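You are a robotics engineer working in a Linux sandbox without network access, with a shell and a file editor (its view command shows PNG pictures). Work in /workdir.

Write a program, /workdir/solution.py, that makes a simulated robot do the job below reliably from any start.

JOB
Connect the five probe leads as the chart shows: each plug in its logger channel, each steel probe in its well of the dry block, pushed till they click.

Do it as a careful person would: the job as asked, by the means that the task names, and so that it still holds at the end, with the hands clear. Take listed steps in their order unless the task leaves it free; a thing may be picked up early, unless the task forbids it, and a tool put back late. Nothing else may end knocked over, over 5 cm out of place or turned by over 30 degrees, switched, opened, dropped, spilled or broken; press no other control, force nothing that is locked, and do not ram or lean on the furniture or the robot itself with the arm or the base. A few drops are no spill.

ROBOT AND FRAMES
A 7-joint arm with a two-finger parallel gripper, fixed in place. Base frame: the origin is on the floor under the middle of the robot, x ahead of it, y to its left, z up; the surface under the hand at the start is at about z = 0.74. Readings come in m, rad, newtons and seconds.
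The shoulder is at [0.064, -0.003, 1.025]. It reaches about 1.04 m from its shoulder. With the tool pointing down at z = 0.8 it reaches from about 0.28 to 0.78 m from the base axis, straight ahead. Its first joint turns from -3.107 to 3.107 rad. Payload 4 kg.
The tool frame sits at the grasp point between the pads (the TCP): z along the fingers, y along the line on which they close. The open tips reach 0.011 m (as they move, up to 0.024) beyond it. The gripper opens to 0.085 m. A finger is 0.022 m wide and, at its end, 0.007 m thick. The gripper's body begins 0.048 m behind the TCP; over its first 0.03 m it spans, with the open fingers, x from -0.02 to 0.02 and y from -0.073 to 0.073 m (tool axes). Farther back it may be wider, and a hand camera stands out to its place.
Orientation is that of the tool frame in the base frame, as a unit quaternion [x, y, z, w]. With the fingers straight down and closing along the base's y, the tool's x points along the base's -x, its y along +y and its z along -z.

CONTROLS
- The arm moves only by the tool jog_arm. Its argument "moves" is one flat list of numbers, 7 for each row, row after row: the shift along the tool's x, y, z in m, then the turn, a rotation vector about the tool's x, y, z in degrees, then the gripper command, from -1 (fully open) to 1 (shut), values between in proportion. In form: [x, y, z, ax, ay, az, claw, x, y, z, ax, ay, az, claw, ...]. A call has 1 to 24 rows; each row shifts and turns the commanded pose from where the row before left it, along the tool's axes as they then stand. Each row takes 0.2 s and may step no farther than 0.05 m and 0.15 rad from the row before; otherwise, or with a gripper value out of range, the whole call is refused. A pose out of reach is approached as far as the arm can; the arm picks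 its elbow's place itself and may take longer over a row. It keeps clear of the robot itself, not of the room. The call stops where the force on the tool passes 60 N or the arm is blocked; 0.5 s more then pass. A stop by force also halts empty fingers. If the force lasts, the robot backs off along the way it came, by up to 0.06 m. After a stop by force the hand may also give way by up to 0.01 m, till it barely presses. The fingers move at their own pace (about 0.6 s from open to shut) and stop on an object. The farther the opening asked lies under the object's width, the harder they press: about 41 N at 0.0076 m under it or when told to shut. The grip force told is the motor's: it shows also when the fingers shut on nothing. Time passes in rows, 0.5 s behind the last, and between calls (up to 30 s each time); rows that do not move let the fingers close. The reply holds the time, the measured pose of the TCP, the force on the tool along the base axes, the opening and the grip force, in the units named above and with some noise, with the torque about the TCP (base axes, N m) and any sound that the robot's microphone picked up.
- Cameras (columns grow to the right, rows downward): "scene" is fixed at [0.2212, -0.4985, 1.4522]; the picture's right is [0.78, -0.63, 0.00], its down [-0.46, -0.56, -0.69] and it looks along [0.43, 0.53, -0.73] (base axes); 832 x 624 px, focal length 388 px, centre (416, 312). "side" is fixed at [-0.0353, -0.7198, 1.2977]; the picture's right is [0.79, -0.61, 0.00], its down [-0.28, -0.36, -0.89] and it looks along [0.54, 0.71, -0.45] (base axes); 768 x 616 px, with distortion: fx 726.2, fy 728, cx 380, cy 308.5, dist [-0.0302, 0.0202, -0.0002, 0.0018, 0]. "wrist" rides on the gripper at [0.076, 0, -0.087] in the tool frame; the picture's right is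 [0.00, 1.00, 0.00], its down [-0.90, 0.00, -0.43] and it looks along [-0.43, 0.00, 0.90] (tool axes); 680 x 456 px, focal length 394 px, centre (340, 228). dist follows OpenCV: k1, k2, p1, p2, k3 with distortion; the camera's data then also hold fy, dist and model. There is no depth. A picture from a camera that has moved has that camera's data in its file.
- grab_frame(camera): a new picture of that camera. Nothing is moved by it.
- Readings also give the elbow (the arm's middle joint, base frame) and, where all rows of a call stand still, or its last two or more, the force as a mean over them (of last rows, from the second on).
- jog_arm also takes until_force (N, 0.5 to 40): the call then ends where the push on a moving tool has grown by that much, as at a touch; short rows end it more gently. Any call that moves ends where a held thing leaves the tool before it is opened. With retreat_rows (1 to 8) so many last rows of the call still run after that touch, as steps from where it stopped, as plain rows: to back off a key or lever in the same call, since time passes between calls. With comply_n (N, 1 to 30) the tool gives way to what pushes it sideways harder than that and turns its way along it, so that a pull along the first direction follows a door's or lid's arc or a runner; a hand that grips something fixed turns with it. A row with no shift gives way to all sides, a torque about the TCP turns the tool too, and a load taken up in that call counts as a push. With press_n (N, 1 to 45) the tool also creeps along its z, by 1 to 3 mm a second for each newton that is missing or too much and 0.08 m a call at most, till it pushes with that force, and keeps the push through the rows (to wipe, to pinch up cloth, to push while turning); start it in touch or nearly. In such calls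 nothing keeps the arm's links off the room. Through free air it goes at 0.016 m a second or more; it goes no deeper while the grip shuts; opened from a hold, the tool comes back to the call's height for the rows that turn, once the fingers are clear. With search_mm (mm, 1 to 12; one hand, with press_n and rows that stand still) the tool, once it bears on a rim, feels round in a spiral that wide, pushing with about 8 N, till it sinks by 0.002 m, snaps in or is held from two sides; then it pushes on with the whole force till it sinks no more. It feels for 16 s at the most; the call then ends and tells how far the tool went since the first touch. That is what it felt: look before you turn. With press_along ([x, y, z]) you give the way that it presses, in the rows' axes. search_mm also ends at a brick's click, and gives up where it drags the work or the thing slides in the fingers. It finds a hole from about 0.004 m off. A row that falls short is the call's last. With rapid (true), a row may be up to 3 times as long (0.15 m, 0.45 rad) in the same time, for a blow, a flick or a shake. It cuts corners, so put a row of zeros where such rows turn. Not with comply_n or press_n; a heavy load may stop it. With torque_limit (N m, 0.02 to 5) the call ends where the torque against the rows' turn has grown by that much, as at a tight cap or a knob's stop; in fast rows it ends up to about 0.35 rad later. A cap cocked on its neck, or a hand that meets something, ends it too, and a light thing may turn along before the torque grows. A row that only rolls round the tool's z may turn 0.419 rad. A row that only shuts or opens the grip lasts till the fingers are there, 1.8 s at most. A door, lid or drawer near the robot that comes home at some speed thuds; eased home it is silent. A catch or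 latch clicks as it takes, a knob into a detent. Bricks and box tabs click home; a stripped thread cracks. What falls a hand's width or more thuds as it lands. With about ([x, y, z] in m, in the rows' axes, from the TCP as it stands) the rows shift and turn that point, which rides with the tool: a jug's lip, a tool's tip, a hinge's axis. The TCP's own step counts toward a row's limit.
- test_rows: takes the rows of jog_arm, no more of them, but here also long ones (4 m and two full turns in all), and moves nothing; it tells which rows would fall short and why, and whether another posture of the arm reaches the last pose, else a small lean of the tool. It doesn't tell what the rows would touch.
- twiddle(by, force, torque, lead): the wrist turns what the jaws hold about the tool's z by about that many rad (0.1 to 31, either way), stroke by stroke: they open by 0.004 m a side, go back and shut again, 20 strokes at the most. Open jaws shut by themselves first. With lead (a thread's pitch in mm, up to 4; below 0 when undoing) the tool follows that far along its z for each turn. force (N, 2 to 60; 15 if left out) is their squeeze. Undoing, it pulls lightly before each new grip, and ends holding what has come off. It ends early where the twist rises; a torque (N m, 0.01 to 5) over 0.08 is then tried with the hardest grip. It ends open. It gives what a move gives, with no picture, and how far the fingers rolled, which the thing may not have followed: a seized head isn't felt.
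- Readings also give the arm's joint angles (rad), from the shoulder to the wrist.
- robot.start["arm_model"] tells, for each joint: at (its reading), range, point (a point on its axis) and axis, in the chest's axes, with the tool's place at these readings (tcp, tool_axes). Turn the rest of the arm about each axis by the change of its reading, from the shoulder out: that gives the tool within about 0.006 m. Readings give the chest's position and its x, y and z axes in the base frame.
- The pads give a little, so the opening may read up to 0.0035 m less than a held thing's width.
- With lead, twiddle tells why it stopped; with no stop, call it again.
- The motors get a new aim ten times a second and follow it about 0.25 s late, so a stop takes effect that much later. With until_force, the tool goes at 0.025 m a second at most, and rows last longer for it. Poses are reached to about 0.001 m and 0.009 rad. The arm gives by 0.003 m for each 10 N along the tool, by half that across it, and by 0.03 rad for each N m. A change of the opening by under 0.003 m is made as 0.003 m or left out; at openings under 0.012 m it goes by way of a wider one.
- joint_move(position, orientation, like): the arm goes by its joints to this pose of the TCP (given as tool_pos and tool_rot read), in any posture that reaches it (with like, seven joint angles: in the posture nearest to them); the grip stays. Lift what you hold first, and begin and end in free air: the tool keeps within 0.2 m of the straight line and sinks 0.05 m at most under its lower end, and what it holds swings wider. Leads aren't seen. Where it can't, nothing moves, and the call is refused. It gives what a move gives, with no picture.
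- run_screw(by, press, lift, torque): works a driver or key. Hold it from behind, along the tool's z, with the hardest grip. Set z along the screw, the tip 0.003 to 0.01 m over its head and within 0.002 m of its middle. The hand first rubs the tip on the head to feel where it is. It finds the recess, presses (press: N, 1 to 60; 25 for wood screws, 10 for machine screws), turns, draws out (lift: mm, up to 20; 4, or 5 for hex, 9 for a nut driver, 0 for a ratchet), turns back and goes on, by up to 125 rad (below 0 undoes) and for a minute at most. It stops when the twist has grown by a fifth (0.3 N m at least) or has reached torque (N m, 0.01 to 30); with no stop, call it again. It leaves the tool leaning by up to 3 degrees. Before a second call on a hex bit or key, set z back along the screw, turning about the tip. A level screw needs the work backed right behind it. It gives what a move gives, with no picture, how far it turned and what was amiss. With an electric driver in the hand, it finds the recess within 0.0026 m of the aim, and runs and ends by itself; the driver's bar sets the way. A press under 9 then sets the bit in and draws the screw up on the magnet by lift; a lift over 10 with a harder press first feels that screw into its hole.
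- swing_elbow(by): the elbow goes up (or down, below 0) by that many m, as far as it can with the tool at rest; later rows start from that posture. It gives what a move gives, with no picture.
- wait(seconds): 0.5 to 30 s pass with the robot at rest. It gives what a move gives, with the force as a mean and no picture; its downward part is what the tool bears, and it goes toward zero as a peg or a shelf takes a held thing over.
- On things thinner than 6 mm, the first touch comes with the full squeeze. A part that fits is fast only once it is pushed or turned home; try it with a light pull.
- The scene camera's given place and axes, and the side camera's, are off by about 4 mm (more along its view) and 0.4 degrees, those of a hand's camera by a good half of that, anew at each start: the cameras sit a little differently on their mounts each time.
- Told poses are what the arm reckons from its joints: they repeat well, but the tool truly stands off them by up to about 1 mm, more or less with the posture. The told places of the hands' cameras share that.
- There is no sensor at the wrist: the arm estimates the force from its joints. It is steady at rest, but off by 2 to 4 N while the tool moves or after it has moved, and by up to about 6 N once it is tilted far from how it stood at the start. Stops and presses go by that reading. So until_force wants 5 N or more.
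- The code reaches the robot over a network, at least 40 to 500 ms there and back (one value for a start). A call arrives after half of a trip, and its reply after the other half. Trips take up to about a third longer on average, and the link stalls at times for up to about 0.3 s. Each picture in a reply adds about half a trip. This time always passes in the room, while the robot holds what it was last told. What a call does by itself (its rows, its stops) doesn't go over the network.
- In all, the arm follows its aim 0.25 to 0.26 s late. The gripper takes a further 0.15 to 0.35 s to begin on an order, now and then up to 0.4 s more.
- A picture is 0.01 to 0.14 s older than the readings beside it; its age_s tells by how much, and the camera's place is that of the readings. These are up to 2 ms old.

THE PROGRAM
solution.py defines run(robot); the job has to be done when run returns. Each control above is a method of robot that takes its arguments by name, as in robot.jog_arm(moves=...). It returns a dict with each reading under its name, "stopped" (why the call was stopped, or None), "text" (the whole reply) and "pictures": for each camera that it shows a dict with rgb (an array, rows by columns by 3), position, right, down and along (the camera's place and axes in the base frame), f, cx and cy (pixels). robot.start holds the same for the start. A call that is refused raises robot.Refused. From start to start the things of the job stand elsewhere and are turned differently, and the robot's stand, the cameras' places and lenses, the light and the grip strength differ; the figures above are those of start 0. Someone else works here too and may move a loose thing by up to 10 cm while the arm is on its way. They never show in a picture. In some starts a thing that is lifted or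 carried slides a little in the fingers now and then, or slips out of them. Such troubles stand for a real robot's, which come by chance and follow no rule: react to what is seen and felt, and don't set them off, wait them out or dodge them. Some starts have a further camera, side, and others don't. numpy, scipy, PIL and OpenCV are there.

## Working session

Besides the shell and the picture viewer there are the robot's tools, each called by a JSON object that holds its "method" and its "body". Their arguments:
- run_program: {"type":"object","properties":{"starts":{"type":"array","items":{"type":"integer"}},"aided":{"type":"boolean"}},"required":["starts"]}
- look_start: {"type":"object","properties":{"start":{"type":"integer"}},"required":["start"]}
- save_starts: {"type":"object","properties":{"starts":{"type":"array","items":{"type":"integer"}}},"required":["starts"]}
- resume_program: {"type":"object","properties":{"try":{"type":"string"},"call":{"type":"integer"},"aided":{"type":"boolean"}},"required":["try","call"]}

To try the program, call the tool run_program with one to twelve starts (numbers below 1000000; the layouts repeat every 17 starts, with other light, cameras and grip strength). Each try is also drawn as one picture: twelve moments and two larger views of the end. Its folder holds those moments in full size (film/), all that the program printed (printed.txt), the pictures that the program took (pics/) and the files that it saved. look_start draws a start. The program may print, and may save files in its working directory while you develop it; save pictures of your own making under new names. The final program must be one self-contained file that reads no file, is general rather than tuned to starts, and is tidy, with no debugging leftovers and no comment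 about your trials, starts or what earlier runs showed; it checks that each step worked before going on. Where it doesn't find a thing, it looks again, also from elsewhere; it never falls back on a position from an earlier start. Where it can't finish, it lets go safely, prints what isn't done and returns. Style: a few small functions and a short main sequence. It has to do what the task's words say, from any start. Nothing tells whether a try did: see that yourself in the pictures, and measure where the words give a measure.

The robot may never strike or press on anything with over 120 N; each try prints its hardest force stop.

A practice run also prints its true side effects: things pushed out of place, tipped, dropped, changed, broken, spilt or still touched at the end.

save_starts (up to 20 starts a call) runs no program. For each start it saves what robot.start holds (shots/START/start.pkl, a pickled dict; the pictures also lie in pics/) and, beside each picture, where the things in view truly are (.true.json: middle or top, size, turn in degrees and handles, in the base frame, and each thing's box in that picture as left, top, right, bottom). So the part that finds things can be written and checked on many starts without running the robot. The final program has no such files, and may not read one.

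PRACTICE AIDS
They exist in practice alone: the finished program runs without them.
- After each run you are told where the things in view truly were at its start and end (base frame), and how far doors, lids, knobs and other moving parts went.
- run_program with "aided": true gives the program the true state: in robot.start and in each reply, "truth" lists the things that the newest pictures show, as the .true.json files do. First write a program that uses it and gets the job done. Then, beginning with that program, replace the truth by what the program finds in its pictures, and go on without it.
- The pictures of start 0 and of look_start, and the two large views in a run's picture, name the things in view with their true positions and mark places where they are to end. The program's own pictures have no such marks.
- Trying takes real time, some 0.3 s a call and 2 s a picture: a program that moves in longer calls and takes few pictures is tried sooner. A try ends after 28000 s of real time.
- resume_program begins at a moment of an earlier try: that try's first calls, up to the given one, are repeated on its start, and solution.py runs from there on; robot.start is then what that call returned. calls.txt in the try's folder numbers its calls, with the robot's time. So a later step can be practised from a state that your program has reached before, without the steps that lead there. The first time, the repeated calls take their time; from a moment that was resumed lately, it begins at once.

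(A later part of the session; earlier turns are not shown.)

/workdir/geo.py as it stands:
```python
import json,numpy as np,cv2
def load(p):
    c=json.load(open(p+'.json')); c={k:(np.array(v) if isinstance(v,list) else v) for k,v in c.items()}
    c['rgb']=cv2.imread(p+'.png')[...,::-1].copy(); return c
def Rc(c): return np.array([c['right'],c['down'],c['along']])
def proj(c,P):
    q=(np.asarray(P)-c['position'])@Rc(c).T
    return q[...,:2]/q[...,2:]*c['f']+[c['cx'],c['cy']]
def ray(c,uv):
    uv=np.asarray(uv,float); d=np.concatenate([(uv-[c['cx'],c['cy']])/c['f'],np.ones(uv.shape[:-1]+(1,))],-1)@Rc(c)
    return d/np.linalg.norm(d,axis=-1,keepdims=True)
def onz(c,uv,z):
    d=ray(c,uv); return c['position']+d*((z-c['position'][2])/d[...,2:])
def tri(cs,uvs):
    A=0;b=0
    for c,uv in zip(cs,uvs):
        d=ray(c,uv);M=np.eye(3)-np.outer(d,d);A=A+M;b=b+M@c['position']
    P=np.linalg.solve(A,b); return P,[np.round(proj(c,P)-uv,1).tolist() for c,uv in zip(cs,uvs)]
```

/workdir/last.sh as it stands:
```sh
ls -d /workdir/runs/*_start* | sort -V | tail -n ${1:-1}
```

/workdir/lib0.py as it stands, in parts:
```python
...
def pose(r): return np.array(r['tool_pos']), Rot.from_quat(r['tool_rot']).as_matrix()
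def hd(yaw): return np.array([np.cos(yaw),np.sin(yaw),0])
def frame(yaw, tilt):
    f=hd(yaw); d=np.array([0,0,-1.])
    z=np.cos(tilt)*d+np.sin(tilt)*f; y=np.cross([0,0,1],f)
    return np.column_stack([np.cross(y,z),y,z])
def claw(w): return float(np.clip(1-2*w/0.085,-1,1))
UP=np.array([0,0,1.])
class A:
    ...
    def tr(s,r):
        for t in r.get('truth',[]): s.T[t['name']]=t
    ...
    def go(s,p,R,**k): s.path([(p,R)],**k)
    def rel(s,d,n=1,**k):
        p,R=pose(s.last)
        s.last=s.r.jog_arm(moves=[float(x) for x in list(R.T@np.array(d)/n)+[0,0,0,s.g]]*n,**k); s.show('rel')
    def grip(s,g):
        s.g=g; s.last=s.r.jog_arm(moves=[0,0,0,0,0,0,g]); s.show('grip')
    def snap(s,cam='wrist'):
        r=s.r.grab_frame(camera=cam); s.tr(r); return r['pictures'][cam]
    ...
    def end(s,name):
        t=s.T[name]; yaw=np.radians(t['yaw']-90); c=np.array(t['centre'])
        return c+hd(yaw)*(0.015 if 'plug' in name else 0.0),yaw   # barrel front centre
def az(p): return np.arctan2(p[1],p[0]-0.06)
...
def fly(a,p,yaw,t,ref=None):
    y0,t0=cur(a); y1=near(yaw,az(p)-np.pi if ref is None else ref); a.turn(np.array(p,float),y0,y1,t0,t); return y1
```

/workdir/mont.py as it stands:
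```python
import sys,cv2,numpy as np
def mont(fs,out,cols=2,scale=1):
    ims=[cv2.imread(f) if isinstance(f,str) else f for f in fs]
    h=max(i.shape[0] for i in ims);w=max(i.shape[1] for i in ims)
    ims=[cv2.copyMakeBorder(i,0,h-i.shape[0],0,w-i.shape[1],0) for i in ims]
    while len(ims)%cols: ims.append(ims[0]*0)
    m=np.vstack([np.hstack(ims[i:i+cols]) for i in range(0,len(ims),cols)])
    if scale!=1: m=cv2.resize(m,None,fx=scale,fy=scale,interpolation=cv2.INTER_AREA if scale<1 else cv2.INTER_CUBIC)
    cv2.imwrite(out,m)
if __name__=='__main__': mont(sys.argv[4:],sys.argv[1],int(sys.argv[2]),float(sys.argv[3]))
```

View /workdir/v/a.png

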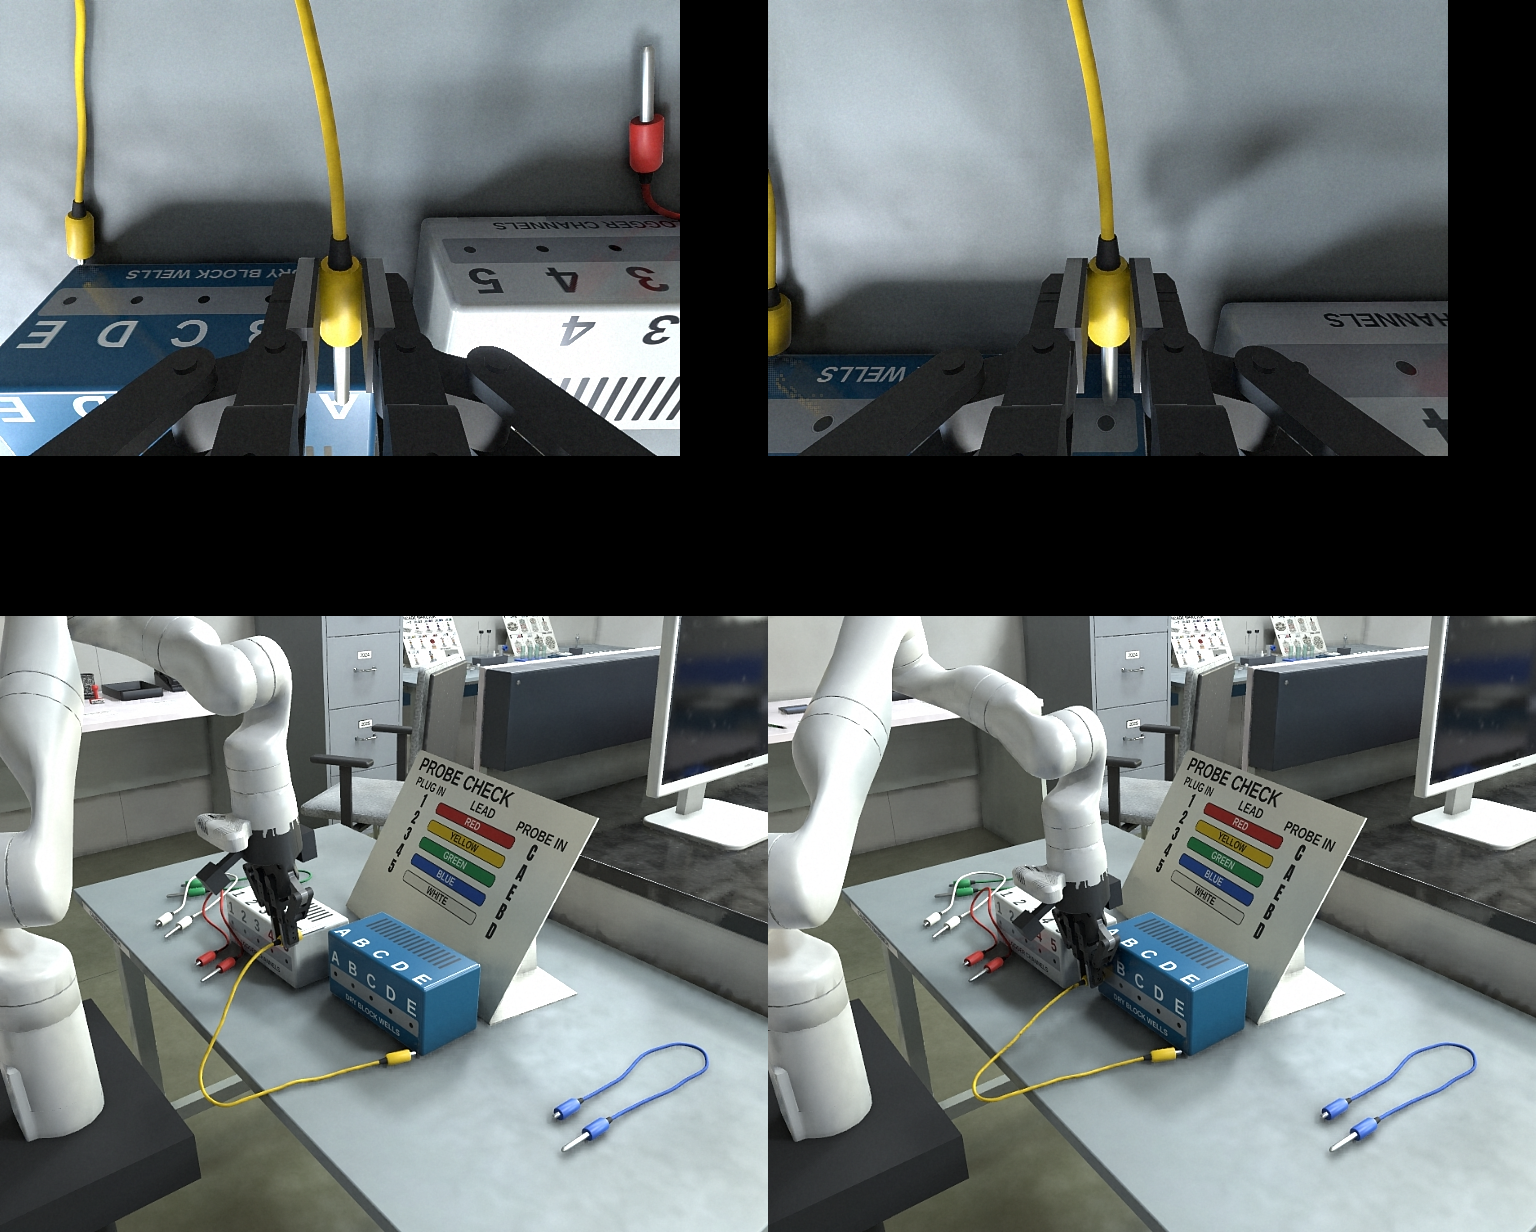

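View /workdir/v/b.png

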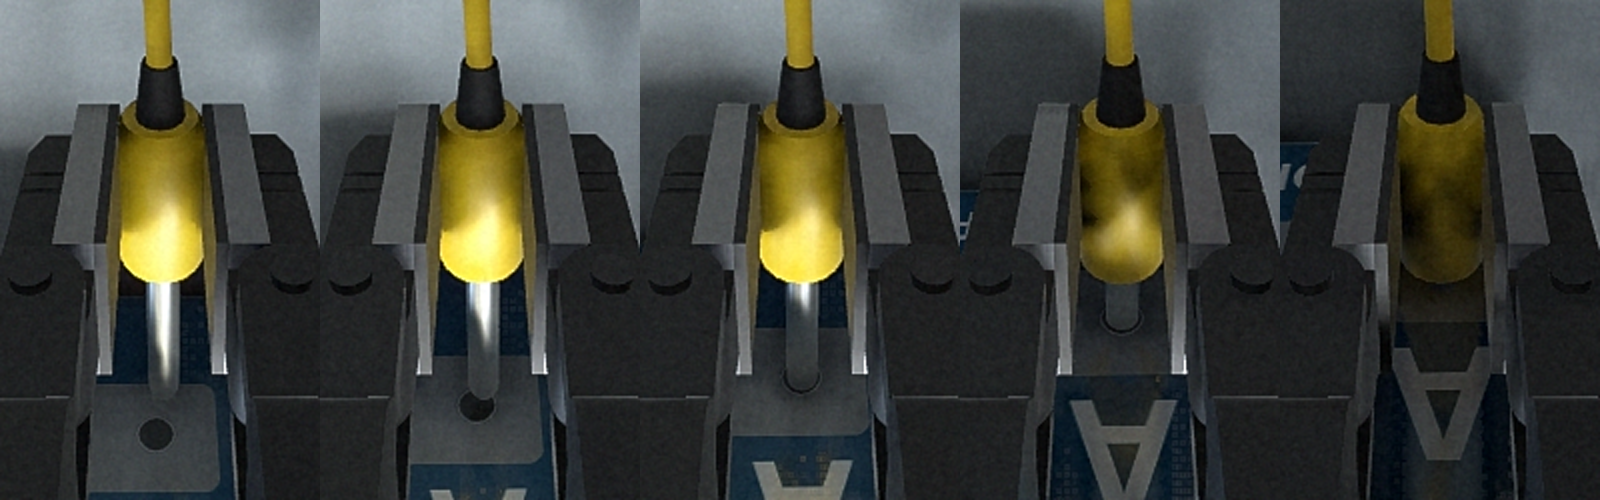

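```bash
cd /workdir; cat lib0.py > solution.py; cat >> solution.py <<'E'
def run(robot):
    a=A(robot); t=np.radians(6); a.g=1
    yaw=np.radians(1); f=hd(yaw); R=frame(yaw,t)
    a.rel(UP*0.001-hd(yaw+np.pi/2)*0.0005,1)
    for i in range(12):
        a.rel(f*0.001,1)
        if abs(a.last['wrist_force'][0])>45: break
    print(a.last['text'])
    a.snap(); print(a.T['yellow probe'])
    for i in range(9):
        a.rel(-f*0.001,1)
        if (a.last['wrist_force'][0])>4: break
    a.grip(claw(0.024))
    a.snap(); print(a.T['yellow probe'])
    a.rel(-f*0.01+UP*0.06,3)
    a.snap(); print(a.T['yellow probe'])
    # shape of the hand
    fly(a,[0.33,-0.33,0.95],0,0,-2*np.pi)
    c=robot.start['pictures']['side'] if 'side' in robot.start['pictures'] else a.snap('side')
    v=np.array([0.25,-0.36,1.02]); d=v-c['position']; y=np.arctan2(d[1],d[0])
    fly(a,v,y+np.pi/2,0); a.snap('side')
    fly(a,v,y+np.pi,0); a.snap('side')
E
```

```text
(no output)
```

{"method": "resume_program", "body": {"try": "006_start0", "call": 54, "aided": true}}

```text
start 0: the program ran to its end; ended at 79 s after 32 calls; force stops 0; side effects: none; picture: runs/007_start0/film.png
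truly, at the start (base frame, m): red lead middle [0.407, 0.29, 0.761]; red plug middle [0.341, 0.211, 0.747], turned -68.0 degrees; red probe middle [0.342, 0.169, 0.747], turned -68.0 degrees; yellow lead middle [0.568, -0.25, 0.743]; yellow plug middle [0.442, -0.216, 0.747], turned -96.0 degrees; yellow probe middle [0.422, -0.254, 0.747], turned -96.0 degrees; green lead middle [0.565, 0.433, 0.743]; green plug middle [0.448, 0.491, 0.747], turned -107.0 degrees; green probe middle [0.422, 0.457, 0.747], turned -107.0 degrees; blue lead middle [0.64, -0.376, 0.743]; blue plug middle [0.511, -0.353, 0.747], turned -91.0 degrees; blue probe middle [0.495, -0.393, 0.747], turned -91.0 degrees; white lead middle [0.452, 0.444, 0.748]; white plug middle [0.343, 0.381, 0.747], turned -58.0 degrees; white probe middle [0.351, 0.339, 0.747], turned -58.0 degrees; probe logger middle [0.453, 0.155, 0.783], turned -89.0 degrees
truly, at the end (base frame, m): red lead middle [0.407, 0.29, 0.761]; red plug middle [0.341, 0.211, 0.747], turned -68.0 degrees; red probe middle [0.342, 0.169, 0.747], turned -68.0 degrees; yellow lead middle [0.302, -0.063, 0.749]; yellow plug middle [0.419, -0.158, 0.748], turned 68.0 degrees; yellow probe middle [0.446, 0.003, 0.782], turned 90.0 degrees; green lead middle [0.565, 0.433, 0.743]; green plug middle [0.448, 0.491, 0.747], turned -107.0 degrees; green probe middle [0.422, 0.457, 0.747], turned -107.0 degrees; blue lead middle [0.64, -0.376, 0.743]; blue plug middle [0.511, -0.353, 0.747], turned -91.0 degrees; blue probe middle [0.495, -0.393, 0.747], turned -91.0 degrees; white lead middle [0.452, 0.444, 0.748]; white plug middle [0.343, 0.381, 0.747], turned -58.0 degrees; white probe middle [0.351, 0.339, 0.747], turned -58.0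 degrees; dry block middle [0.495, -0.077, 0.791], turned -90.0 degrees
probe', 'centre': [0.446, 0.003, 0.782], 'size': [0.014, 0.014, 0.08], 'yaw': 90.0, 'tilt': 90, 'foot_top_z': [0.774, 0.789]}
rel 57.7 [0.427, 0.0031, 0.8] F [-28.8, 0.8, 3.9] M [0.0, 0.43, -0.11] op 0.0143 40.9 q [ 0.87  1.11  1.53  2.2  -1.29  1.26 -1.85] []
rel 58.5 [0.427, 0.0031, 0.8] F [-25.8, 1.3, 3.2] M [-0.03, 0.47, -0.12] op 0.0143 40.3 q [ 0.88  1.11  1.53  2.2  -1.29  1.26 -1.85] []
rel 59.3 [0.4269, 0.0031, 0.7999] F [-24.4, 0.1, 2.7] M [-0.02, 0.46, -0.1] op 0.0143 40.8 q [ 0.88  1.11  1.53  2.2  -1.29  1.26 -1.85] []
rel 60.1 [0.4269, 0.003, 0.7999] F [-21.3, 0.6, 2.1] M [-0.02, 0.48, -0.1] op 0.0143 40.6 q [ 0.88  1.11  1.53  2.21 -1.29  1.26 -1.84] []
rel 60.9 [0.4269, 0.003, 0.7999] F [-18.2, 1.1, 1.6] M [-0.02, 0.5, -0.13] op 0.0143 41.2 q [ 0.88  1.11  1.53  2.21 -1.29  1.25 -1.84] []
rel 61.7 [0.4269, 0.003, 0.7998] F [-18.2, 0.9, 1.4] M [-0.02, 0.48, -0.13] op 0.0143 40.9 q [ 0.88  1.11  1.53  2.21 -1.29  1.25 -1.84] []
rel 62.5 [0.4269, 0.003, 0.7998] F [-15.2, 1.4, 0.7] M [-0.03, 0.49, -0.14] op 0.0143 41.1 q [ 0.88  1.11  1.53  2.21 -1.29  1.25 -1.84] []
rel 63.3 [0.4268, 0.0031, 0.7998] F [-13.6, 0.3, 0.1] M [-0.02, 0.49, -0.15] op 0.0143 40.7 q [ 0.88  1.11  1.53  2.21 -1.29  1.25 -1.84] []
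rel 64.1 [0.4268, 0.0031, 0.7998] F [-12.1, 1.8, 0.0] M [0.01, 0.43, -0.16] op 0.0143 40.5 q [ 0.88  1.11  1.53  2.21 -1.3   1.25 -1.84] []
grip 65.7 [0.4268, 0.0031, 0.7998] F [-1.1, 0.2, 0.7] M [-0.05, -0.07, 0.11] op 0.0239 0.1 q [ 0.88  1.1   1.53  2.21 -1.3   1.25 -1.84] ['mean force: [-1.14, 0.05, 0.68]']
{'name': 'yellow probe', 'centre': [0.446, 0.003, 0.782], 'size': [0.014, 0.014, 0.08], 'yaw': 90.0, 'tilt': 90, 'foot_top_z': [0.774, 0.789]}
rel 67.1 [0.4209, 0.0013, 0.8621] F [-1.0, -0.2, 0.3] M [0.08, -0.06, -0.01] op 0.0239 0.1 q [ 0.96  0.98  1.69  2.2  -1.14  1.29 -1.88] []
{'name': 'yellow probe', 'centre': [0.446, 0.003, 0.782], 'size': [0.014, 0.014, 0.08], 'yaw': 90.0, 'tilt': 90, 'foot_top_z': [0.774, 0.789]}
go err [0.6 0.1 0.3] [0.34 0.34 0.23] 69.9 [0.3306, -0.3299, 0.9503] F [-0.6, -0.4, 0.5] M [0.2, 0.18, 0.16] op 0.0239 0.0 q [-0.04  0.81  1.53  1.74 -0.82  1.43 -1.43] []
go err [0.3 1.1 0.1] [-0.18  0.18  0.13] 74.7 [0.2503, -0.3589, 1.0201] F [0.0, 0.1, 0.8] M [0.04, 0.0, -0.08] op 0.0239 0.0 q [-0.38  0.35  0.97  1.66 -0.3   1.29  0.74] []
go err [-0.3 -0.5  0.1] [-0.41 -0.2  -0.15] 78.4 [0.2497, -0.3605, 1.0201] F [0.9, -0.5, -0.1] M [0.2, 0.24, 0.09] op 0.0239 0.0 q [-0.64  0.28  0.59  1.66 -0.16  1.25  2.16] []
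```

```bash
cd /workdir; D=$(./last.sh); cat $D/printed.txt | grep -v "^chest\|^elbow\|^joint" | sed 's/ q \[[^]]*\]//' | cut -c1-260; ls $D/pics/*png | xargs -n1 basename | tr '\n' ' '
```

```text
rel 47.0 [0.4194, 0.0014, 0.8001] F [-20.6, -1.3, 3.6] M [-0.13, 0.47, 0.08] op 0.0143 41.1 []
rel 47.8 [0.4204, 0.001, 0.8001] F [-21.1, -0.8, 3.8] M [-0.11, 0.34, 0.02] op 0.0143 41.3 ['heard: snap']
rel 48.6 [0.4212, 0.0015, 0.8001] F [-21.2, -0.4, 2.5] M [-0.15, 0.32, 0.03] op 0.0143 40.5 []
rel 49.4 [0.4216, 0.0015, 0.8001] F [-22.6, -0.5, 2.6] M [-0.15, 0.27, 0.06] op 0.0143 40.8 []
rel 50.2 [0.4217, 0.0015, 0.8001] F [-24.7, -1.9, 3.0] M [-0.17, 0.26, 0.05] op 0.0143 40.6 []
rel 51.0 [0.4217, 0.0015, 0.8001] F [-26.2, -0.8, 3.6] M [-0.17, 0.25, 0.04] op 0.0143 41.0 []
rel 51.8 [0.4217, 0.0015, 0.8001] F [-29.1, -1.2, 4.4] M [-0.15, 0.24, 0.06] op 0.0143 41.0 []
rel 52.6 [0.4237, 0.002, 0.8] F [-26.2, -0.4, 2.7] M [-0.14, 0.42, -0.03] op 0.0143 41.2 []
rel 53.5 [0.4237, 0.002, 0.8] F [-28.7, -1.1, 3.3] M [-0.17, 0.38, -0.04] op 0.0143 41.1 []
rel 54.3 [0.4245, 0.002, 0.8002] F [-27.2, 1.0, 2.5] M [-0.22, 0.49, -0.06] op 0.0143 40.3 []
rel 55.1 [0.4258, 0.0024, 0.7999] F [-27.8, -0.2, 3.1] M [0.03, 0.4, -0.03] op 0.0143 40.5 []
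rel 55.9 [0.4258, 0.0025, 0.7999] F [-30.3, -0.9, 3.6] M [0.02, 0.43, -0.07] op 0.0143 40.7 []
rel 56.7 [0.427, 0.0031, 0.8001] F [-29.9, 0.9, 4.1] M [-0.03, 0.41, -0.12] op 0.0143 40.7 []
time: 56.7
tool_pos: [0.427, 0.0031, 0.8001]
tool_rot: [-0.003, 0.999, 0.004, 0.036]
wrist_force: [-29.9, 0.9, 4.1]
moment: [-0.03, 0.41, -0.12]
opening: 0.0143
finger_force: 40.7
{'name': 'yellow probe', 'centre': [0.446, 0.003, 0.782], 'size': [0.014, 0.014, 0.08], 'yaw': 90.0, 'tilt': 90, 'foot_top_z': [0.774, 0.789]}
rel 57.7 [0.427, 0.0031, 0.8] F [-28.8, 0.8, 3.9] M [0.0, 0.43, -0.11] op 0.0143 40.9 []
rel 58.5 [0.427, 0.0031, 0.8] F [-25.8, 1.3, 3.2] M [-0.03, 0.47, -0.12] op 0.0143 40.3 []
rel 59.3 [0.4269, 0.0031, 0.7999] F [-24.4, 0.1, 2.7] M [-0.02, 0.46, -0.1] op 0.0143 40.8 []
rel 60.1 [0.4269, 0.003, 0.7999] F [-21.3, 0.6, 2.1] M [-0.02, 0.48, -0.1] op 0.0143 40.6 []
rel 60.9 [0.4269, 0.003, 0.7999] F [-18.2, 1.1, 1.6] M [-0.02, 0.5, -0.13] op 0.0143 41.2 []
rel 61.7 [0.4269, 0.003, 0.7998] F [-18.2, 0.9, 1.4] M [-0.02, 0.48, -0.13] op 0.0143 40.9 []
rel 62.5 [0.4269, 0.003, 0.7998] F [-15.2, 1.4, 0.7] M [-0.03, 0.49, -0.14] op 0.0143 41.1 []
rel 63.3 [0.4268, 0.0031, 0.7998] F [-13.6, 0.3, 0.1] M [-0.02, 0.49, -0.15] op 0.0143 40.7 []
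rel 64.1 [0.4268, 0.0031, 0.7998] F [-12.1, 1.8, 0.0] M [0.01, 0.43, -0.16] op 0.0143 40.5 []
grip 65.7 [0.4268, 0.0031, 0.7998] F [-1.1, 0.2, 0.7] M [-0.05, -0.07, 0.11] op 0.0239 0.1 ['mean force: [-1.14, 0.05, 0.68]']
{'name': 'yellow probe', 'centre': [0.446, 0.003, 0.782], 'size': [0.014, 0.014, 0.08], 'yaw': 90.0, 'tilt': 90, 'foot_top_z': [0.774, 0.789]}
rel 67.1 [0.4209, 0.0013, 0.8621] F [-1.0, -0.2, 0.3] M [0.08, -0.06, -0.01] op 0.0239 0.1 []
{'name': 'yellow probe', 'centre': [0.446, 0.003, 0.782], 'size': [0.014, 0.014, 0.08], 'yaw': 90.0, 'tilt': 90, 'foot_top_z': [0.774, 0.789]}
go err [0.6 0.1 0.3] [0.34 0.34 0.23] 69.9 [0.3306, -0.3299, 0.9503] F [-0.6, -0.4, 0.5] M [0.2, 0.18, 0.16] op 0.0239 0.0 []
go err [0.3 1.1 0.1] [-0.18  0.18  0.13] 74.7 [0.2503, -0.3589, 1.0201] F [0.0, 0.1, 0.8] M [0.04, 0.0, -0.08] op 0.0239 0.0 []
go err [-0.3 -0.5  0.1] [-0.41 -0.2  -0.15] 78.4 [0.2497, -0.3605, 1.0201] F [0.9, -0.5, -0.1] M [0.2, 0.24, 0.09] op 0.0239 0.0 []
064_side.png 080_wrist.png 093_wrist.png 095_wrist.png 099_side.png 101_side.png 
```

```bash
cd /workdir; D=$(./last.sh)/pics; python3 - <<E
from geo import *
from lib0 import *
from mont import mont
L=[]
for n,p,k in ((99,[0.2503,-0.3589,1.0201],1),(101,[0.2497,-0.3605,1.0201],2)):
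    c=load('$D/%03d_side'%n); d=np.array([0.25,-0.36,1.02])-c['position']; R=frame(np.arctan2(d[1],d[0])+k*np.pi/2,0)
    u,z=np.meshgrid(np.arange(-0.13,0.13,0.0003),np.arange(-0.2,0.04,0.0003))
    P=np.array(p)+u[...,None]*R[:,k-1]+z[...,None]*R[:,2]
    uv=proj(c,P).astype('f4'); im=cv2.remap(c['rgb'][...,::-1],uv[...,0],uv[...,1],cv2.INTER_CUBIC)
    im=(255*(im/255.)**0.6).astype('u1').copy()
    for v in range(-120,130,20):
        x=int((v/1000+0.13)/0.0003); cv2.line(im,(x,0),(x,800),(0,255,255),1); cv2.putText(im,str(v),(x+2,790),0,0.5,(0,0,255),1)
    for v in range(-180,40,20):
        y=int((v/1000+0.2)/0.0003); cv2.line(im,(0,y),(870,y),(0,255,255),1); cv2.putText(im,str(v),(2,y-2),0,0.5,(0,0,255),1)
    L.append(im)
mont(L,'v/a.png',2)
E
```

```text
(no output)
```

View /workdir/v/a.png

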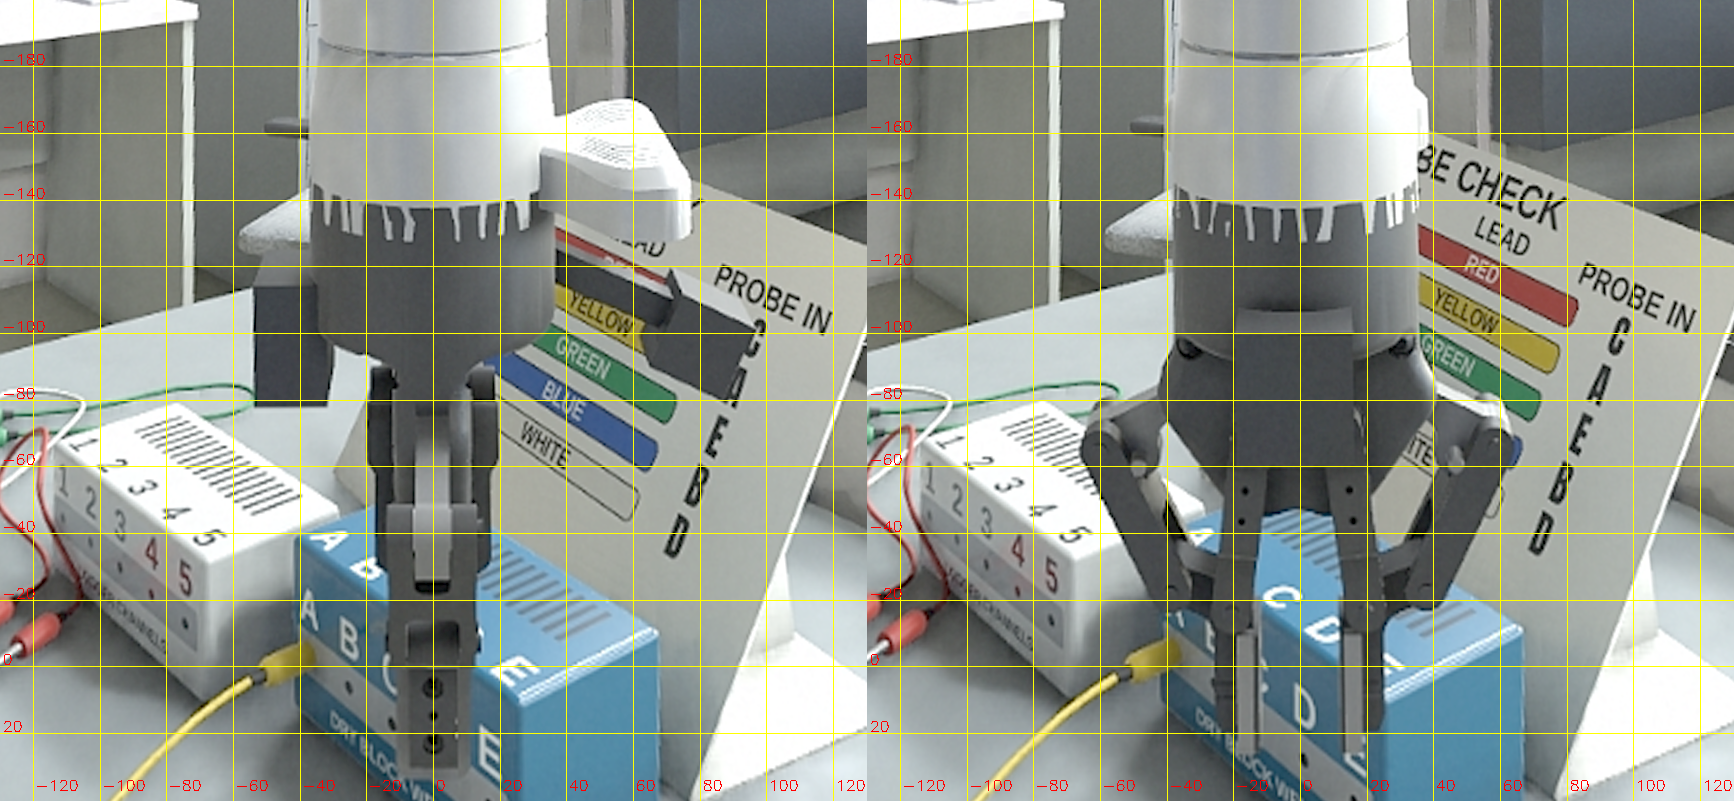

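```bash
cd /workdir; cat lib0.py > solution.py; cat >> solution.py <<'E'
def run(robot):
    a=A(robot); a.show=lambda *x,**k:None
    out=[]
    def shot(tag):
        r=robot.grab_frame(camera='wrist'); a.tr(r)
        out.append(dict(tag=tag,pic=r['pictures']['wrist'],last={k:v for k,v in a.last.items() if k not in('pictures','text')},truth=r['truth']))
    def polar(r,z,A): return np.array([0.06+r*np.cos(A),r*np.sin(A),z])
    p,R=pose(a.last); a.go([p[0],p[1],1.12],R)
    A0=-0.6
    a.last=robot.joint_move(position=polar(0.33,1.12,A0).tolist(),orientation=Rot.from_matrix(frame(A0-0.3,0)).as_quat().tolist(),like=[A0,0.1,0,1.7,0,1.3,2.8])
    print(a.last['text'])
    for A0 in (-0.6,0.1,0.8,1.5):
        fly(a,polar(0.33,1.12,A0),A0-0.3,0,A0-0.3); shot('over')
    a.grip(claw(0.026)); shot('fing'); a.grip(1); shot('fing'); a.grip(-1)
    P=np.array([t['centre'] for n,t in a.T.items() if 'plug' in n or 'probe' in n[-5:]])
    for nm in ('probe logger','dry block'):
        if nm not in a.T: print('no',nm); continue
        t=a.T[nm]; yaw=np.radians(t['yaw']+90); c=np.array(t['centre']); 
        for d,z in ((0.06,0.98),(0.05,0.89)):
            p=c-hd(yaw)*(0.05+d); p[2]=z
            y=min(yaw,az(p)-0.15); fly(a,p,y,0.1,y); shot(nm)
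    a.g=claw(0.026)
    for nm in ('white probe','red plug','green plug','yellow plug','blue probe'):
        front,yaw=a.end(nm); p,R=pose(a.last); a.go([p[0],p[1],1.08],R)
        G=front-hd(yaw)*0.02; r=np.hypot(G[0]-0.06,G[1]); G=polar(min(r,0.6),0,az(G))
        fly(a,[G[0],G[1],1.08],yaw,0); a.go([G[0],G[1],0.885],frame(yaw,0)); shot(nm)
    print(sorted(a.T))
    pickle.dump(dict(out=out,T=a.T),open('data.pkl','wb'))
E
```

```text
(no output)
```

{"method": "run_program", "body": {"starts": [1,2,3,4,5,6], "aided": true}}

```text
start 1: the program ran to its end; ended at 71 s after 43 calls; force stops 0; side effects: none; picture: runs/008_start1/film.png
truly, at the start (base frame, m): red lead middle [0.26, 0.52, 0.743]; red plug middle [0.246, 0.406, 0.747], turned -20.0 degrees; red probe middle [0.278, 0.377, 0.747], turned -20.0 degrees; yellow lead middle [0.629, 0.172, 0.743]; yellow plug middle [0.496, 0.177, 0.747], turned -77.0 degrees; yellow probe middle [0.49, 0.135, 0.747], turned -77.0 degrees; green lead middle [0.223, 0.712, 0.744]; green plug middle [0.099, 0.672, 0.747], turned -65.0 degrees; green probe middle [0.104, 0.628, 0.747], turned -62.0 degrees; blue lead middle [0.795, 0.081, 0.743]; blue plug middle [0.671, 0.039, 0.747], turned -63.0 degrees; blue probe middle [0.675, -0.003, 0.747], turned -63.0 degrees; white lead middle [0.25, 0.665, 0.744]; white plug middle [0.15, 0.586, 0.747], turned -39.0 degrees; white probe middle [0.168, 0.542, 0.747], turned -42.0 degrees; probe logger middle [0.376, 0.446, 0.783], turned -40.0 degrees
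truly, at the end (base frame, m): red lead middle [0.26, 0.52, 0.743]; red plug middle [0.246, 0.406, 0.747], turned -20.0 degrees; red probe middle [0.278, 0.377, 0.747], turned -20.0 degrees; yellow lead middle [0.629, 0.172, 0.743]; yellow plug middle [0.496, 0.177, 0.747], turned -77.0 degrees; yellow probe middle [0.49, 0.135, 0.747], turned -77.0 degrees; green lead middle [0.223, 0.712, 0.744]; green plug middle [0.099, 0.672, 0.747], turned -65.0 degrees; green probe middle [0.104, 0.628, 0.747], turned -62.0 degrees; blue lead middle [0.795, 0.081, 0.743]; blue plug middle [0.671, 0.039, 0.747], turned -63.0 degrees; blue probe middle [0.675, -0.003, 0.747], turned -63.0 degrees; white lead middle [0.25, 0.665, 0.744]; white plug middle [0.15, 0.586, 0.747], turned -39.0 degrees; white probe middle [0.168, 0.542, 0.747], turned -42.0 degrees; dry block middle [0.551, 0.29, 0.791], turned -46.0 degrees
time: 5.9
tool_pos: [0.3322, -0.1864, 1.1201]
tool_rot: [0.434, 0.901, 0.0, 0.0]
wrist_force: [0.6, 0.0, -0.2]
moment: [0.12, 0.14, 0.08]
opening: 0.0851
finger_force: 0.0
joint angles: [-0.735, 0.042, -0.138, 1.58, 0.005, 1.52, 2.84]
elbow: [0.0689, -0.0151, 1.4451]
chest position: [-0.0, 0.0001, 1.0247]
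chest axes: [[1.0, 0.0, 0.0], [0.0, 1.0, 0.0], [0.0, 0.0, 1.0]]
['blue lead', 'blue plug', 'blue probe', 'dry block', 'green lead', 'green plug', 'green probe', 'probe logger', 'red lead', 'red plug', 'red probe', 'white lead', 'white plug', 'white probe', 'yellow lead', 'yellow plug', 'yellow probe']

start 2: the program ran to its end; ended at 63 s after 43 calls; force stops 0; side effects: none; picture: runs/008_start2/film.png
truly, at the start (base frame, m): red lead middle [0.597, 0.175, 0.743]; red plug middle [0.477, 0.226, 0.747], turned -104.0 degrees; red probe middle [0.452, 0.19, 0.747], turned -104.0 degrees; yellow lead middle [0.505, -0.372, 0.743]; yellow plug middle [0.381, -0.338, 0.747], turned -102.0 degrees; yellow probe middle [0.358, -0.374, 0.747], turned -102.0 degrees; green lead middle [0.47, 0.41, 0.743]; green plug middle [0.348, 0.362, 0.747], turned -60.0 degrees; green probe middle [0.355, 0.32, 0.747], turned -60.0 degrees; blue lead middle [0.692, -0.48, 0.743]; blue plug middle [0.57, -0.431, 0.747], turned -103.0 degrees; blue probe middle [0.547, -0.467, 0.747], turned -103.0 degrees; white lead middle [0.478, 0.251, 0.743]; white plug middle [0.364, 0.239, 0.747], turned -100.0 degrees; white probe middle [0.341, 0.203, 0.747], turned -100.0 degrees; probe logger middle [0.515, 0.039, 0.783], turned -102.0 degrees
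truly, at the end (base frame, m): red lead middle [0.597, 0.175, 0.743]; red plug middle [0.477, 0.226, 0.747], turned -104.0 degrees; red probe middle [0.452, 0.19, 0.747], turned -104.0 degrees; yellow lead middle [0.505, -0.372, 0.743]; yellow plug middle [0.381, -0.338, 0.747], turned -102.0 degrees; yellow probe middle [0.358, -0.374, 0.747], turned -102.0 degrees; green lead middle [0.47, 0.41, 0.743]; green plug middle [0.348, 0.362, 0.747], turned -60.0 degrees; green probe middle [0.355, 0.32, 0.747], turned -60.0 degrees; blue lead middle [0.692, -0.48, 0.743]; blue plug middle [0.57, -0.431, 0.747], turned -103.0 degrees; blue probe middle [0.547, -0.467, 0.747], turned -103.0 degrees; white lead middle [0.478, 0.251, 0.743]; white plug middle [0.364, 0.239, 0.747], turned -100.0 degrees; white probe middle [0.341, 0.203, 0.747], turned -100.0 degrees; dry block middle [0.486, -0.19, 0.791], turned -95.0 degrees
time: 3.7
tool_pos: [0.332, -0.1864, 1.1197]
tool_rot: [0.435, 0.9, 0.0, -0.002]
wrist_force: [0.2, 1.9, 1.8]
moment: [-0.2, 0.26, -0.03]
opening: 0.0852
finger_force: 0.0
joint angles: [-0.871, 0.051, -0.283, 1.573, 0.016, 1.524, 2.829]
elbow: [0.068, -0.0181, 1.445]
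chest position: [-0.0002, -0.0002, 1.0247]
chest axes: [[1.0, 0.0, 0.0], [0.0, 1.0, 0.0], [0.0, 0.0, 1.0]]
['blue lead', 'blue plug', 'blue probe', 'dry block', 'green lead', 'green plug', 'green probe', 'probe logger', 'red lead', 'red plug', 'red probe', 'white lead', 'white plug', 'white probe', 'yellow lead', 'yellow plug', 'yellow probe']

start 3: the program ran to its end; ended at 59 s after 43 calls; force stops 0; side effects: none; picture: runs/008_start3/film.png
truly, at the start (base frame, m): red lead middle [0.326, 0.441, 0.744]; red plug middle [0.29, 0.352, 0.747], turned -57.0 degrees; red probe middle [0.299, 0.311, 0.747], turned -57.0 degrees; yellow lead middle [0.849, 0.26, 0.743]; yellow plug middle [0.73, 0.206, 0.747], turned -57.0 degrees; yellow probe middle [0.739, 0.164, 0.747], turned -57.0 degrees; green lead middle [0.267, 0.526, 0.743]; green plug middle [0.16, 0.451, 0.747], turned -46.0 degrees; green probe middle [0.177, 0.411, 0.747], turned -46.0 degrees; blue lead middle [0.904, 0.157, 0.743]; blue plug middle [0.777, 0.126, 0.747], turned -67.0 degrees; blue probe middle [0.778, 0.083, 0.747], turned -67.0 degrees; white lead middle [0.215, 0.701, 0.743]; white plug middle [0.165, 0.581, 0.747], turned -14.0 degrees; white probe middle [0.2, 0.556, 0.747], turned -14.0 degrees; probe logger middle [0.44, 0.438, 0.783], turned -47.0 degrees
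truly, at the end (base frame, m): red lead middle [0.326, 0.441, 0.744]; red plug middle [0.29, 0.352, 0.747], turned -57.0 degrees; red probe middle [0.299, 0.311, 0.747], turned -57.0 degrees; yellow lead middle [0.849, 0.26, 0.743]; yellow plug middle [0.73, 0.206, 0.747], turned -57.0 degrees; yellow probe middle [0.739, 0.164, 0.747], turned -57.0 degrees; green lead middle [0.267, 0.526, 0.743]; green plug middle [0.16, 0.451, 0.747], turned -46.0 degrees; green probe middle [0.177, 0.411, 0.747], turned -46.0 degrees; blue lead middle [0.904, 0.157, 0.743]; blue plug middle [0.777, 0.126, 0.747], turned -67.0 degrees; blue probe middle [0.778, 0.083, 0.747], turned -67.0 degrees; white lead middle [0.215, 0.701, 0.743]; white plug middle [0.165, 0.581, 0.747], turned -14.0 degrees; white probe middle [0.2, 0.556, 0.747], turned -14.0 degrees; dry block middle [0.55, 0.224, 0.791], turned -59.0 degrees
time: 6.8
tool_pos: [0.3322, -0.1862, 1.1204]
tool_rot: [0.434, 0.901, 0.003, 0.0]
wrist_force: [-0.1, -0.2, 0.5]
moment: [0.34, 0.01, 0.02]
opening: 0.085
finger_force: 0.0
joint angles: [-0.654, 0.038, -0.047, 1.58, -0.003, 1.522, 2.85]
elbow: [0.07, -0.014, 1.4451]
chest position: [-0.0001, -0.0, 1.0248]
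chest axes: [[1.0, 0.0, 0.0], [0.0, 1.0, 0.0], [0.0, 0.0, 1.0]]
['blue lead', 'blue plug', 'blue probe', 'dry block', 'green lead', 'green plug', 'green probe', 'probe logger', 'red lead', 'red plug', 'red probe', 'white lead', 'white plug', 'white probe', 'yellow lead', 'yellow plug', 'yellow probe']

start 4: the program ran to its end; ended at 73 s after 43 calls; force stops 0; side effects: none; picture: runs/008_start4/film.png
truly, at the start (base frame, m): red lead middle [0.494, 0.196, 0.743]; red plug middle [0.363, 0.193, 0.747], turned -80.0 degrees; red probe middle [0.355, 0.151, 0.747], turned -80.0 degrees; yellow lead middle [0.502, -0.364, 0.743]; yellow plug middle [0.371, -0.357, 0.747], turned -84.0 degrees; yellow probe middle [0.36, -0.399, 0.747], turned -84.0 degrees; green lead middle [0.602, 0.412, 0.743]; green plug middle [0.471, 0.405, 0.747], turned -78.0 degrees; green probe middle [0.464, 0.363, 0.747], turned -78.0 degrees; blue lead middle [0.656, -0.466, 0.743]; blue plug middle [0.528, -0.44, 0.747], turned -93.0 degrees; blue probe middle [0.511, -0.48, 0.747], turned -93.0 degrees; white lead middle [0.456, 0.345, 0.743]; white plug middle [0.33, 0.31, 0.747], turned -66.0 degrees; white probe middle [0.333, 0.268, 0.747], turned -66.0 degrees; probe logger middle [0.511, 0.057, 0.783], turned -83.0 degrees
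truly, at the end (base frame, m): red lead middle [0.494, 0.196, 0.743]; red plug middle [0.363, 0.193, 0.747], turned -80.0 degrees; red probe middle [0.355, 0.151, 0.747], turned -80.0 degrees; yellow lead middle [0.502, -0.364, 0.743]; yellow plug middle [0.371, -0.357, 0.747], turned -84.0 degrees; yellow probe middle [0.36, -0.399, 0.747], turned -84.0 degrees; green lead middle [0.602, 0.412, 0.743]; green plug middle [0.471, 0.405, 0.747], turned -78.0 degrees; green probe middle [0.464, 0.363, 0.747], turned -78.0 degrees; blue lead middle [0.656, -0.466, 0.743]; blue plug middle [0.528, -0.44, 0.747], turned -93.0 degrees; blue probe middle [0.511, -0.48, 0.747], turned -93.0 degrees; white lead middle [0.456, 0.345, 0.743]; white plug middle [0.33, 0.31, 0.747], turned -66.0 degrees; white probe middle [0.333, 0.268, 0.747], turned -66.0 degrees; dry block middle [0.484, -0.181, 0.791], turned -94.0 degrees
time: 4.9
tool_pos: [0.3323, -0.1866, 1.1197]
tool_rot: [0.435, 0.9, 0.0, 0.001]
wrist_force: [0.5, -0.8, 0.7]
moment: [0.25, 0.16, -0.02]
opening: 0.0851
finger_force: 0.0
joint angles: [-0.84, 0.045, -0.246, 1.578, 0.01, 1.518, 2.833]
elbow: [0.0669, -0.017, 1.4451]
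chest position: [-0.0, 0.0001, 1.0246]
chest axes: [[1.0, 0.0, 0.0], [0.0, 1.0, 0.0], [0.0, 0.0, 1.0]]
['blue lead', 'blue plug', 'blue probe', 'dry block', 'green lead', 'green plug', 'green probe', 'probe logger', 'red lead', 'red plug', 'red probe', 'white lead', 'white plug', 'white probe', 'yellow lead', 'yellow plug', 'yellow probe']

start 5: the program ran to its end; ended at 80 s after 44 calls; force stops 0; side effects: none; picture: runs/008_start5/film.png
truly, at the start (base frame, m): red lead middle [0.457, 0.202, 0.743]; red plug middle [0.346, 0.162, 0.747], turned -83.0 degrees; red probe middle [0.335, 0.121, 0.747], turned -83.0 degrees; yellow lead middle [0.459, -0.244, 0.744]; yellow plug middle [0.351, -0.165, 0.747], turned -107.0 degrees; yellow probe middle [0.325, -0.198, 0.747], turned -107.0 degrees; green lead middle [0.451, 0.41, 0.743]; green plug middle [0.326, 0.373, 0.747], turned -64.0 degrees; green probe middle [0.329, 0.33, 0.747], turned -64.0 degrees; blue lead middle [0.452, -0.309, 0.743]; blue plug middle [0.324, -0.334, 0.747], turned -70.0 degrees; blue probe middle [0.323, -0.377, 0.747], turned -70.0 degrees; white lead middle [0.672, 0.304, 0.743]; white plug middle [0.557, 0.366, 0.747], turned -109.0 degrees; white probe middle [0.53, 0.333, 0.747], turned -109.0 degrees; dry block middle [0.525, -0.13, 0.791], turned -90.0 degrees
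truly, at the end (base frame, m): red lead middle [0.457, 0.202, 0.743]; red plug middle [0.346, 0.162, 0.747], turned -83.0 degrees; red probe middle [0.335, 0.121, 0.747], turned -83.0 degrees; yellow lead middle [0.459, -0.244, 0.744]; yellow plug middle [0.351, -0.165, 0.747], turned -107.0 degrees; yellow probe middle [0.325, -0.198, 0.747], turned -107.0 degrees; green lead middle [0.451, 0.41, 0.743]; green plug middle [0.326, 0.373, 0.747], turned -64.0 degrees; green probe middle [0.329, 0.33, 0.747], turned -64.0 degrees; blue lead middle [0.452, -0.309, 0.743]; blue plug middle [0.324, -0.334, 0.747], turned -70.0 degrees; blue probe middle [0.323, -0.377, 0.747], turned -70.0 degrees; white lead middle [0.672, 0.304, 0.743]; white plug middle [0.557, 0.366, 0.747], turned -109.0 degrees; white probe middle [0.53, 0.333, 0.747], turned -109.0 degrees; dry block middle [0.525, -0.13, 0.791], turned -90.0 degrees
time: 17.9
tool_pos: [0.3326, -0.1865, 1.1201]
tool_rot: [0.437, 0.899, 0.002, -0.001]
wrist_force: [1.7, 1.2, -1.9]
moment: [0.04, 0.33, -0.01]
opening: 0.0852
finger_force: 0.0
joint angles: [-0.578, 0.04, 0.03, 1.58, -0.003, 1.524, 2.845]
elbow: [0.0711, -0.014, 1.445]
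chest position: [-0.0, 0.0, 1.0249]
chest axes: [[1.0, 0.0, 0.0], [0.0, 1.0, 0.0], [0.0, 0.0, 1.0]]
['blue lead', 'blue plug', 'blue probe', 'dry block', 'green lead', 'green plug', 'green probe', 'probe logger', 'red lead', 'red plug', 'red probe', 'white lead', 'white plug', 'white probe', 'yellow lead', 'yellow plug', 'yellow probe']

start 6: the program ran to its end; ended at 66 s after 43 calls; force stops 0; side effects: none; picture: runs/008_start6/film.png
truly, at the start (base frame, m): red lead middle [0.349, 0.428, 0.743]; red plug middle [0.272, 0.346, 0.747], turned -63.0 degrees; red probe middle [0.277, 0.303, 0.747], turned -63.0 degrees; yellow lead middle [0.704, 0.061, 0.743]; yellow plug middle [0.595, -0.012, 0.747], turned -48.0 degrees; yellow probe middle [0.61, -0.052, 0.747], turned -48.0 degrees; green lead middle [0.355, 0.631, 0.744]; green plug middle [0.222, 0.628, 0.747], turned -82.0 degrees; green probe middle [0.218, 0.588, 0.747], turned -78.0 degrees; blue lead middle [0.914, 0.072, 0.743]; blue plug middle [0.788, 0.036, 0.747], turned -65.0 degrees; blue probe middle [0.791, -0.007, 0.747], turned -65.0 degrees; white lead middle [0.312, 0.547, 0.743]; white plug middle [0.204, 0.472, 0.747], turned -44.0 degrees; white probe middle [0.222, 0.433, 0.747], turned -44.0 degrees
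truly, at the end (base frame, m): red lead middle [0.349, 0.428, 0.743]; red plug middle [0.272, 0.346, 0.747], turned -63.0 degrees; red probe middle [0.277, 0.303, 0.747], turned -63.0 degrees; yellow lead middle [0.704, 0.061, 0.743]; yellow plug middle [0.595, -0.012, 0.747], turned -48.0 degrees; yellow probe middle [0.61, -0.052, 0.747], turned -48.0 degrees; green lead middle [0.355, 0.631, 0.744]; green plug middle [0.222, 0.628, 0.747], turned -82.0 degrees; green probe middle [0.218, 0.588, 0.747], turned -78.0 degrees; blue lead middle [0.914, 0.072, 0.743]; blue plug middle [0.788, 0.036, 0.747], turned -65.0 degrees; blue probe middle [0.791, -0.007, 0.747], turned -65.0 degrees; white lead middle [0.312, 0.547, 0.743]; white plug middle [0.204, 0.472, 0.747], turned -44.0 degrees; white probe middle [0.222, 0.433, 0.747], turned -44.0 degrees; dry block middle [0.557, 0.151, 0.791], turned -54.0 degrees
time: 7.5
tool_pos: [0.3322, -0.1865, 1.1206]
tool_rot: [0.433, 0.901, 0.0, -0.002]
wrist_force: [0.6, 1.5, 0.1]
moment: [-0.14, 0.23, -0.09]
opening: 0.0853
finger_force: 0.1
joint angles: [-0.606, 0.04, -0.002, 1.58, 0.0, 1.525, 2.85]
elbow: [0.0709, -0.0141, 1.445]
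chest position: [0.0001, 0.0002, 1.0249]
chest axes: [[1.0, 0.0, 0.0], [0.0, 1.0, 0.0], [0.0, 0.0, 1.0]]
['blue lead', 'blue plug', 'blue probe', 'dry block', 'green lead', 'green plug', 'green probe', 'probe logger', 'red lead', 'red plug', 'red probe', 'white lead', 'white plug', 'white probe', 'yellow lead', 'yellow plug', 'yellow probe']
```

```bash
cd /workdir; ls; ls runs; ls runs/008_start1
```

```text
geo.py
last.sh
lib0.py
mont.py
ov.py
pics
runs
shots
solution.py
start0
v
002_start0
003_start15
004_start0
005_start0
006_start0
007_start0
008_start1
008_start2
008_start3
008_start4
008_start5
008_start6
calls.txt
data.pkl
film
film.png
pics
printed.txt
solution.py
```

```bash
cd /workdir; sed -i "s/    print(a.last\['text'\])//; s/    print(sorted(a.T))//" solution.py; cp solution.py collect.py
```

```text
(no output)
```

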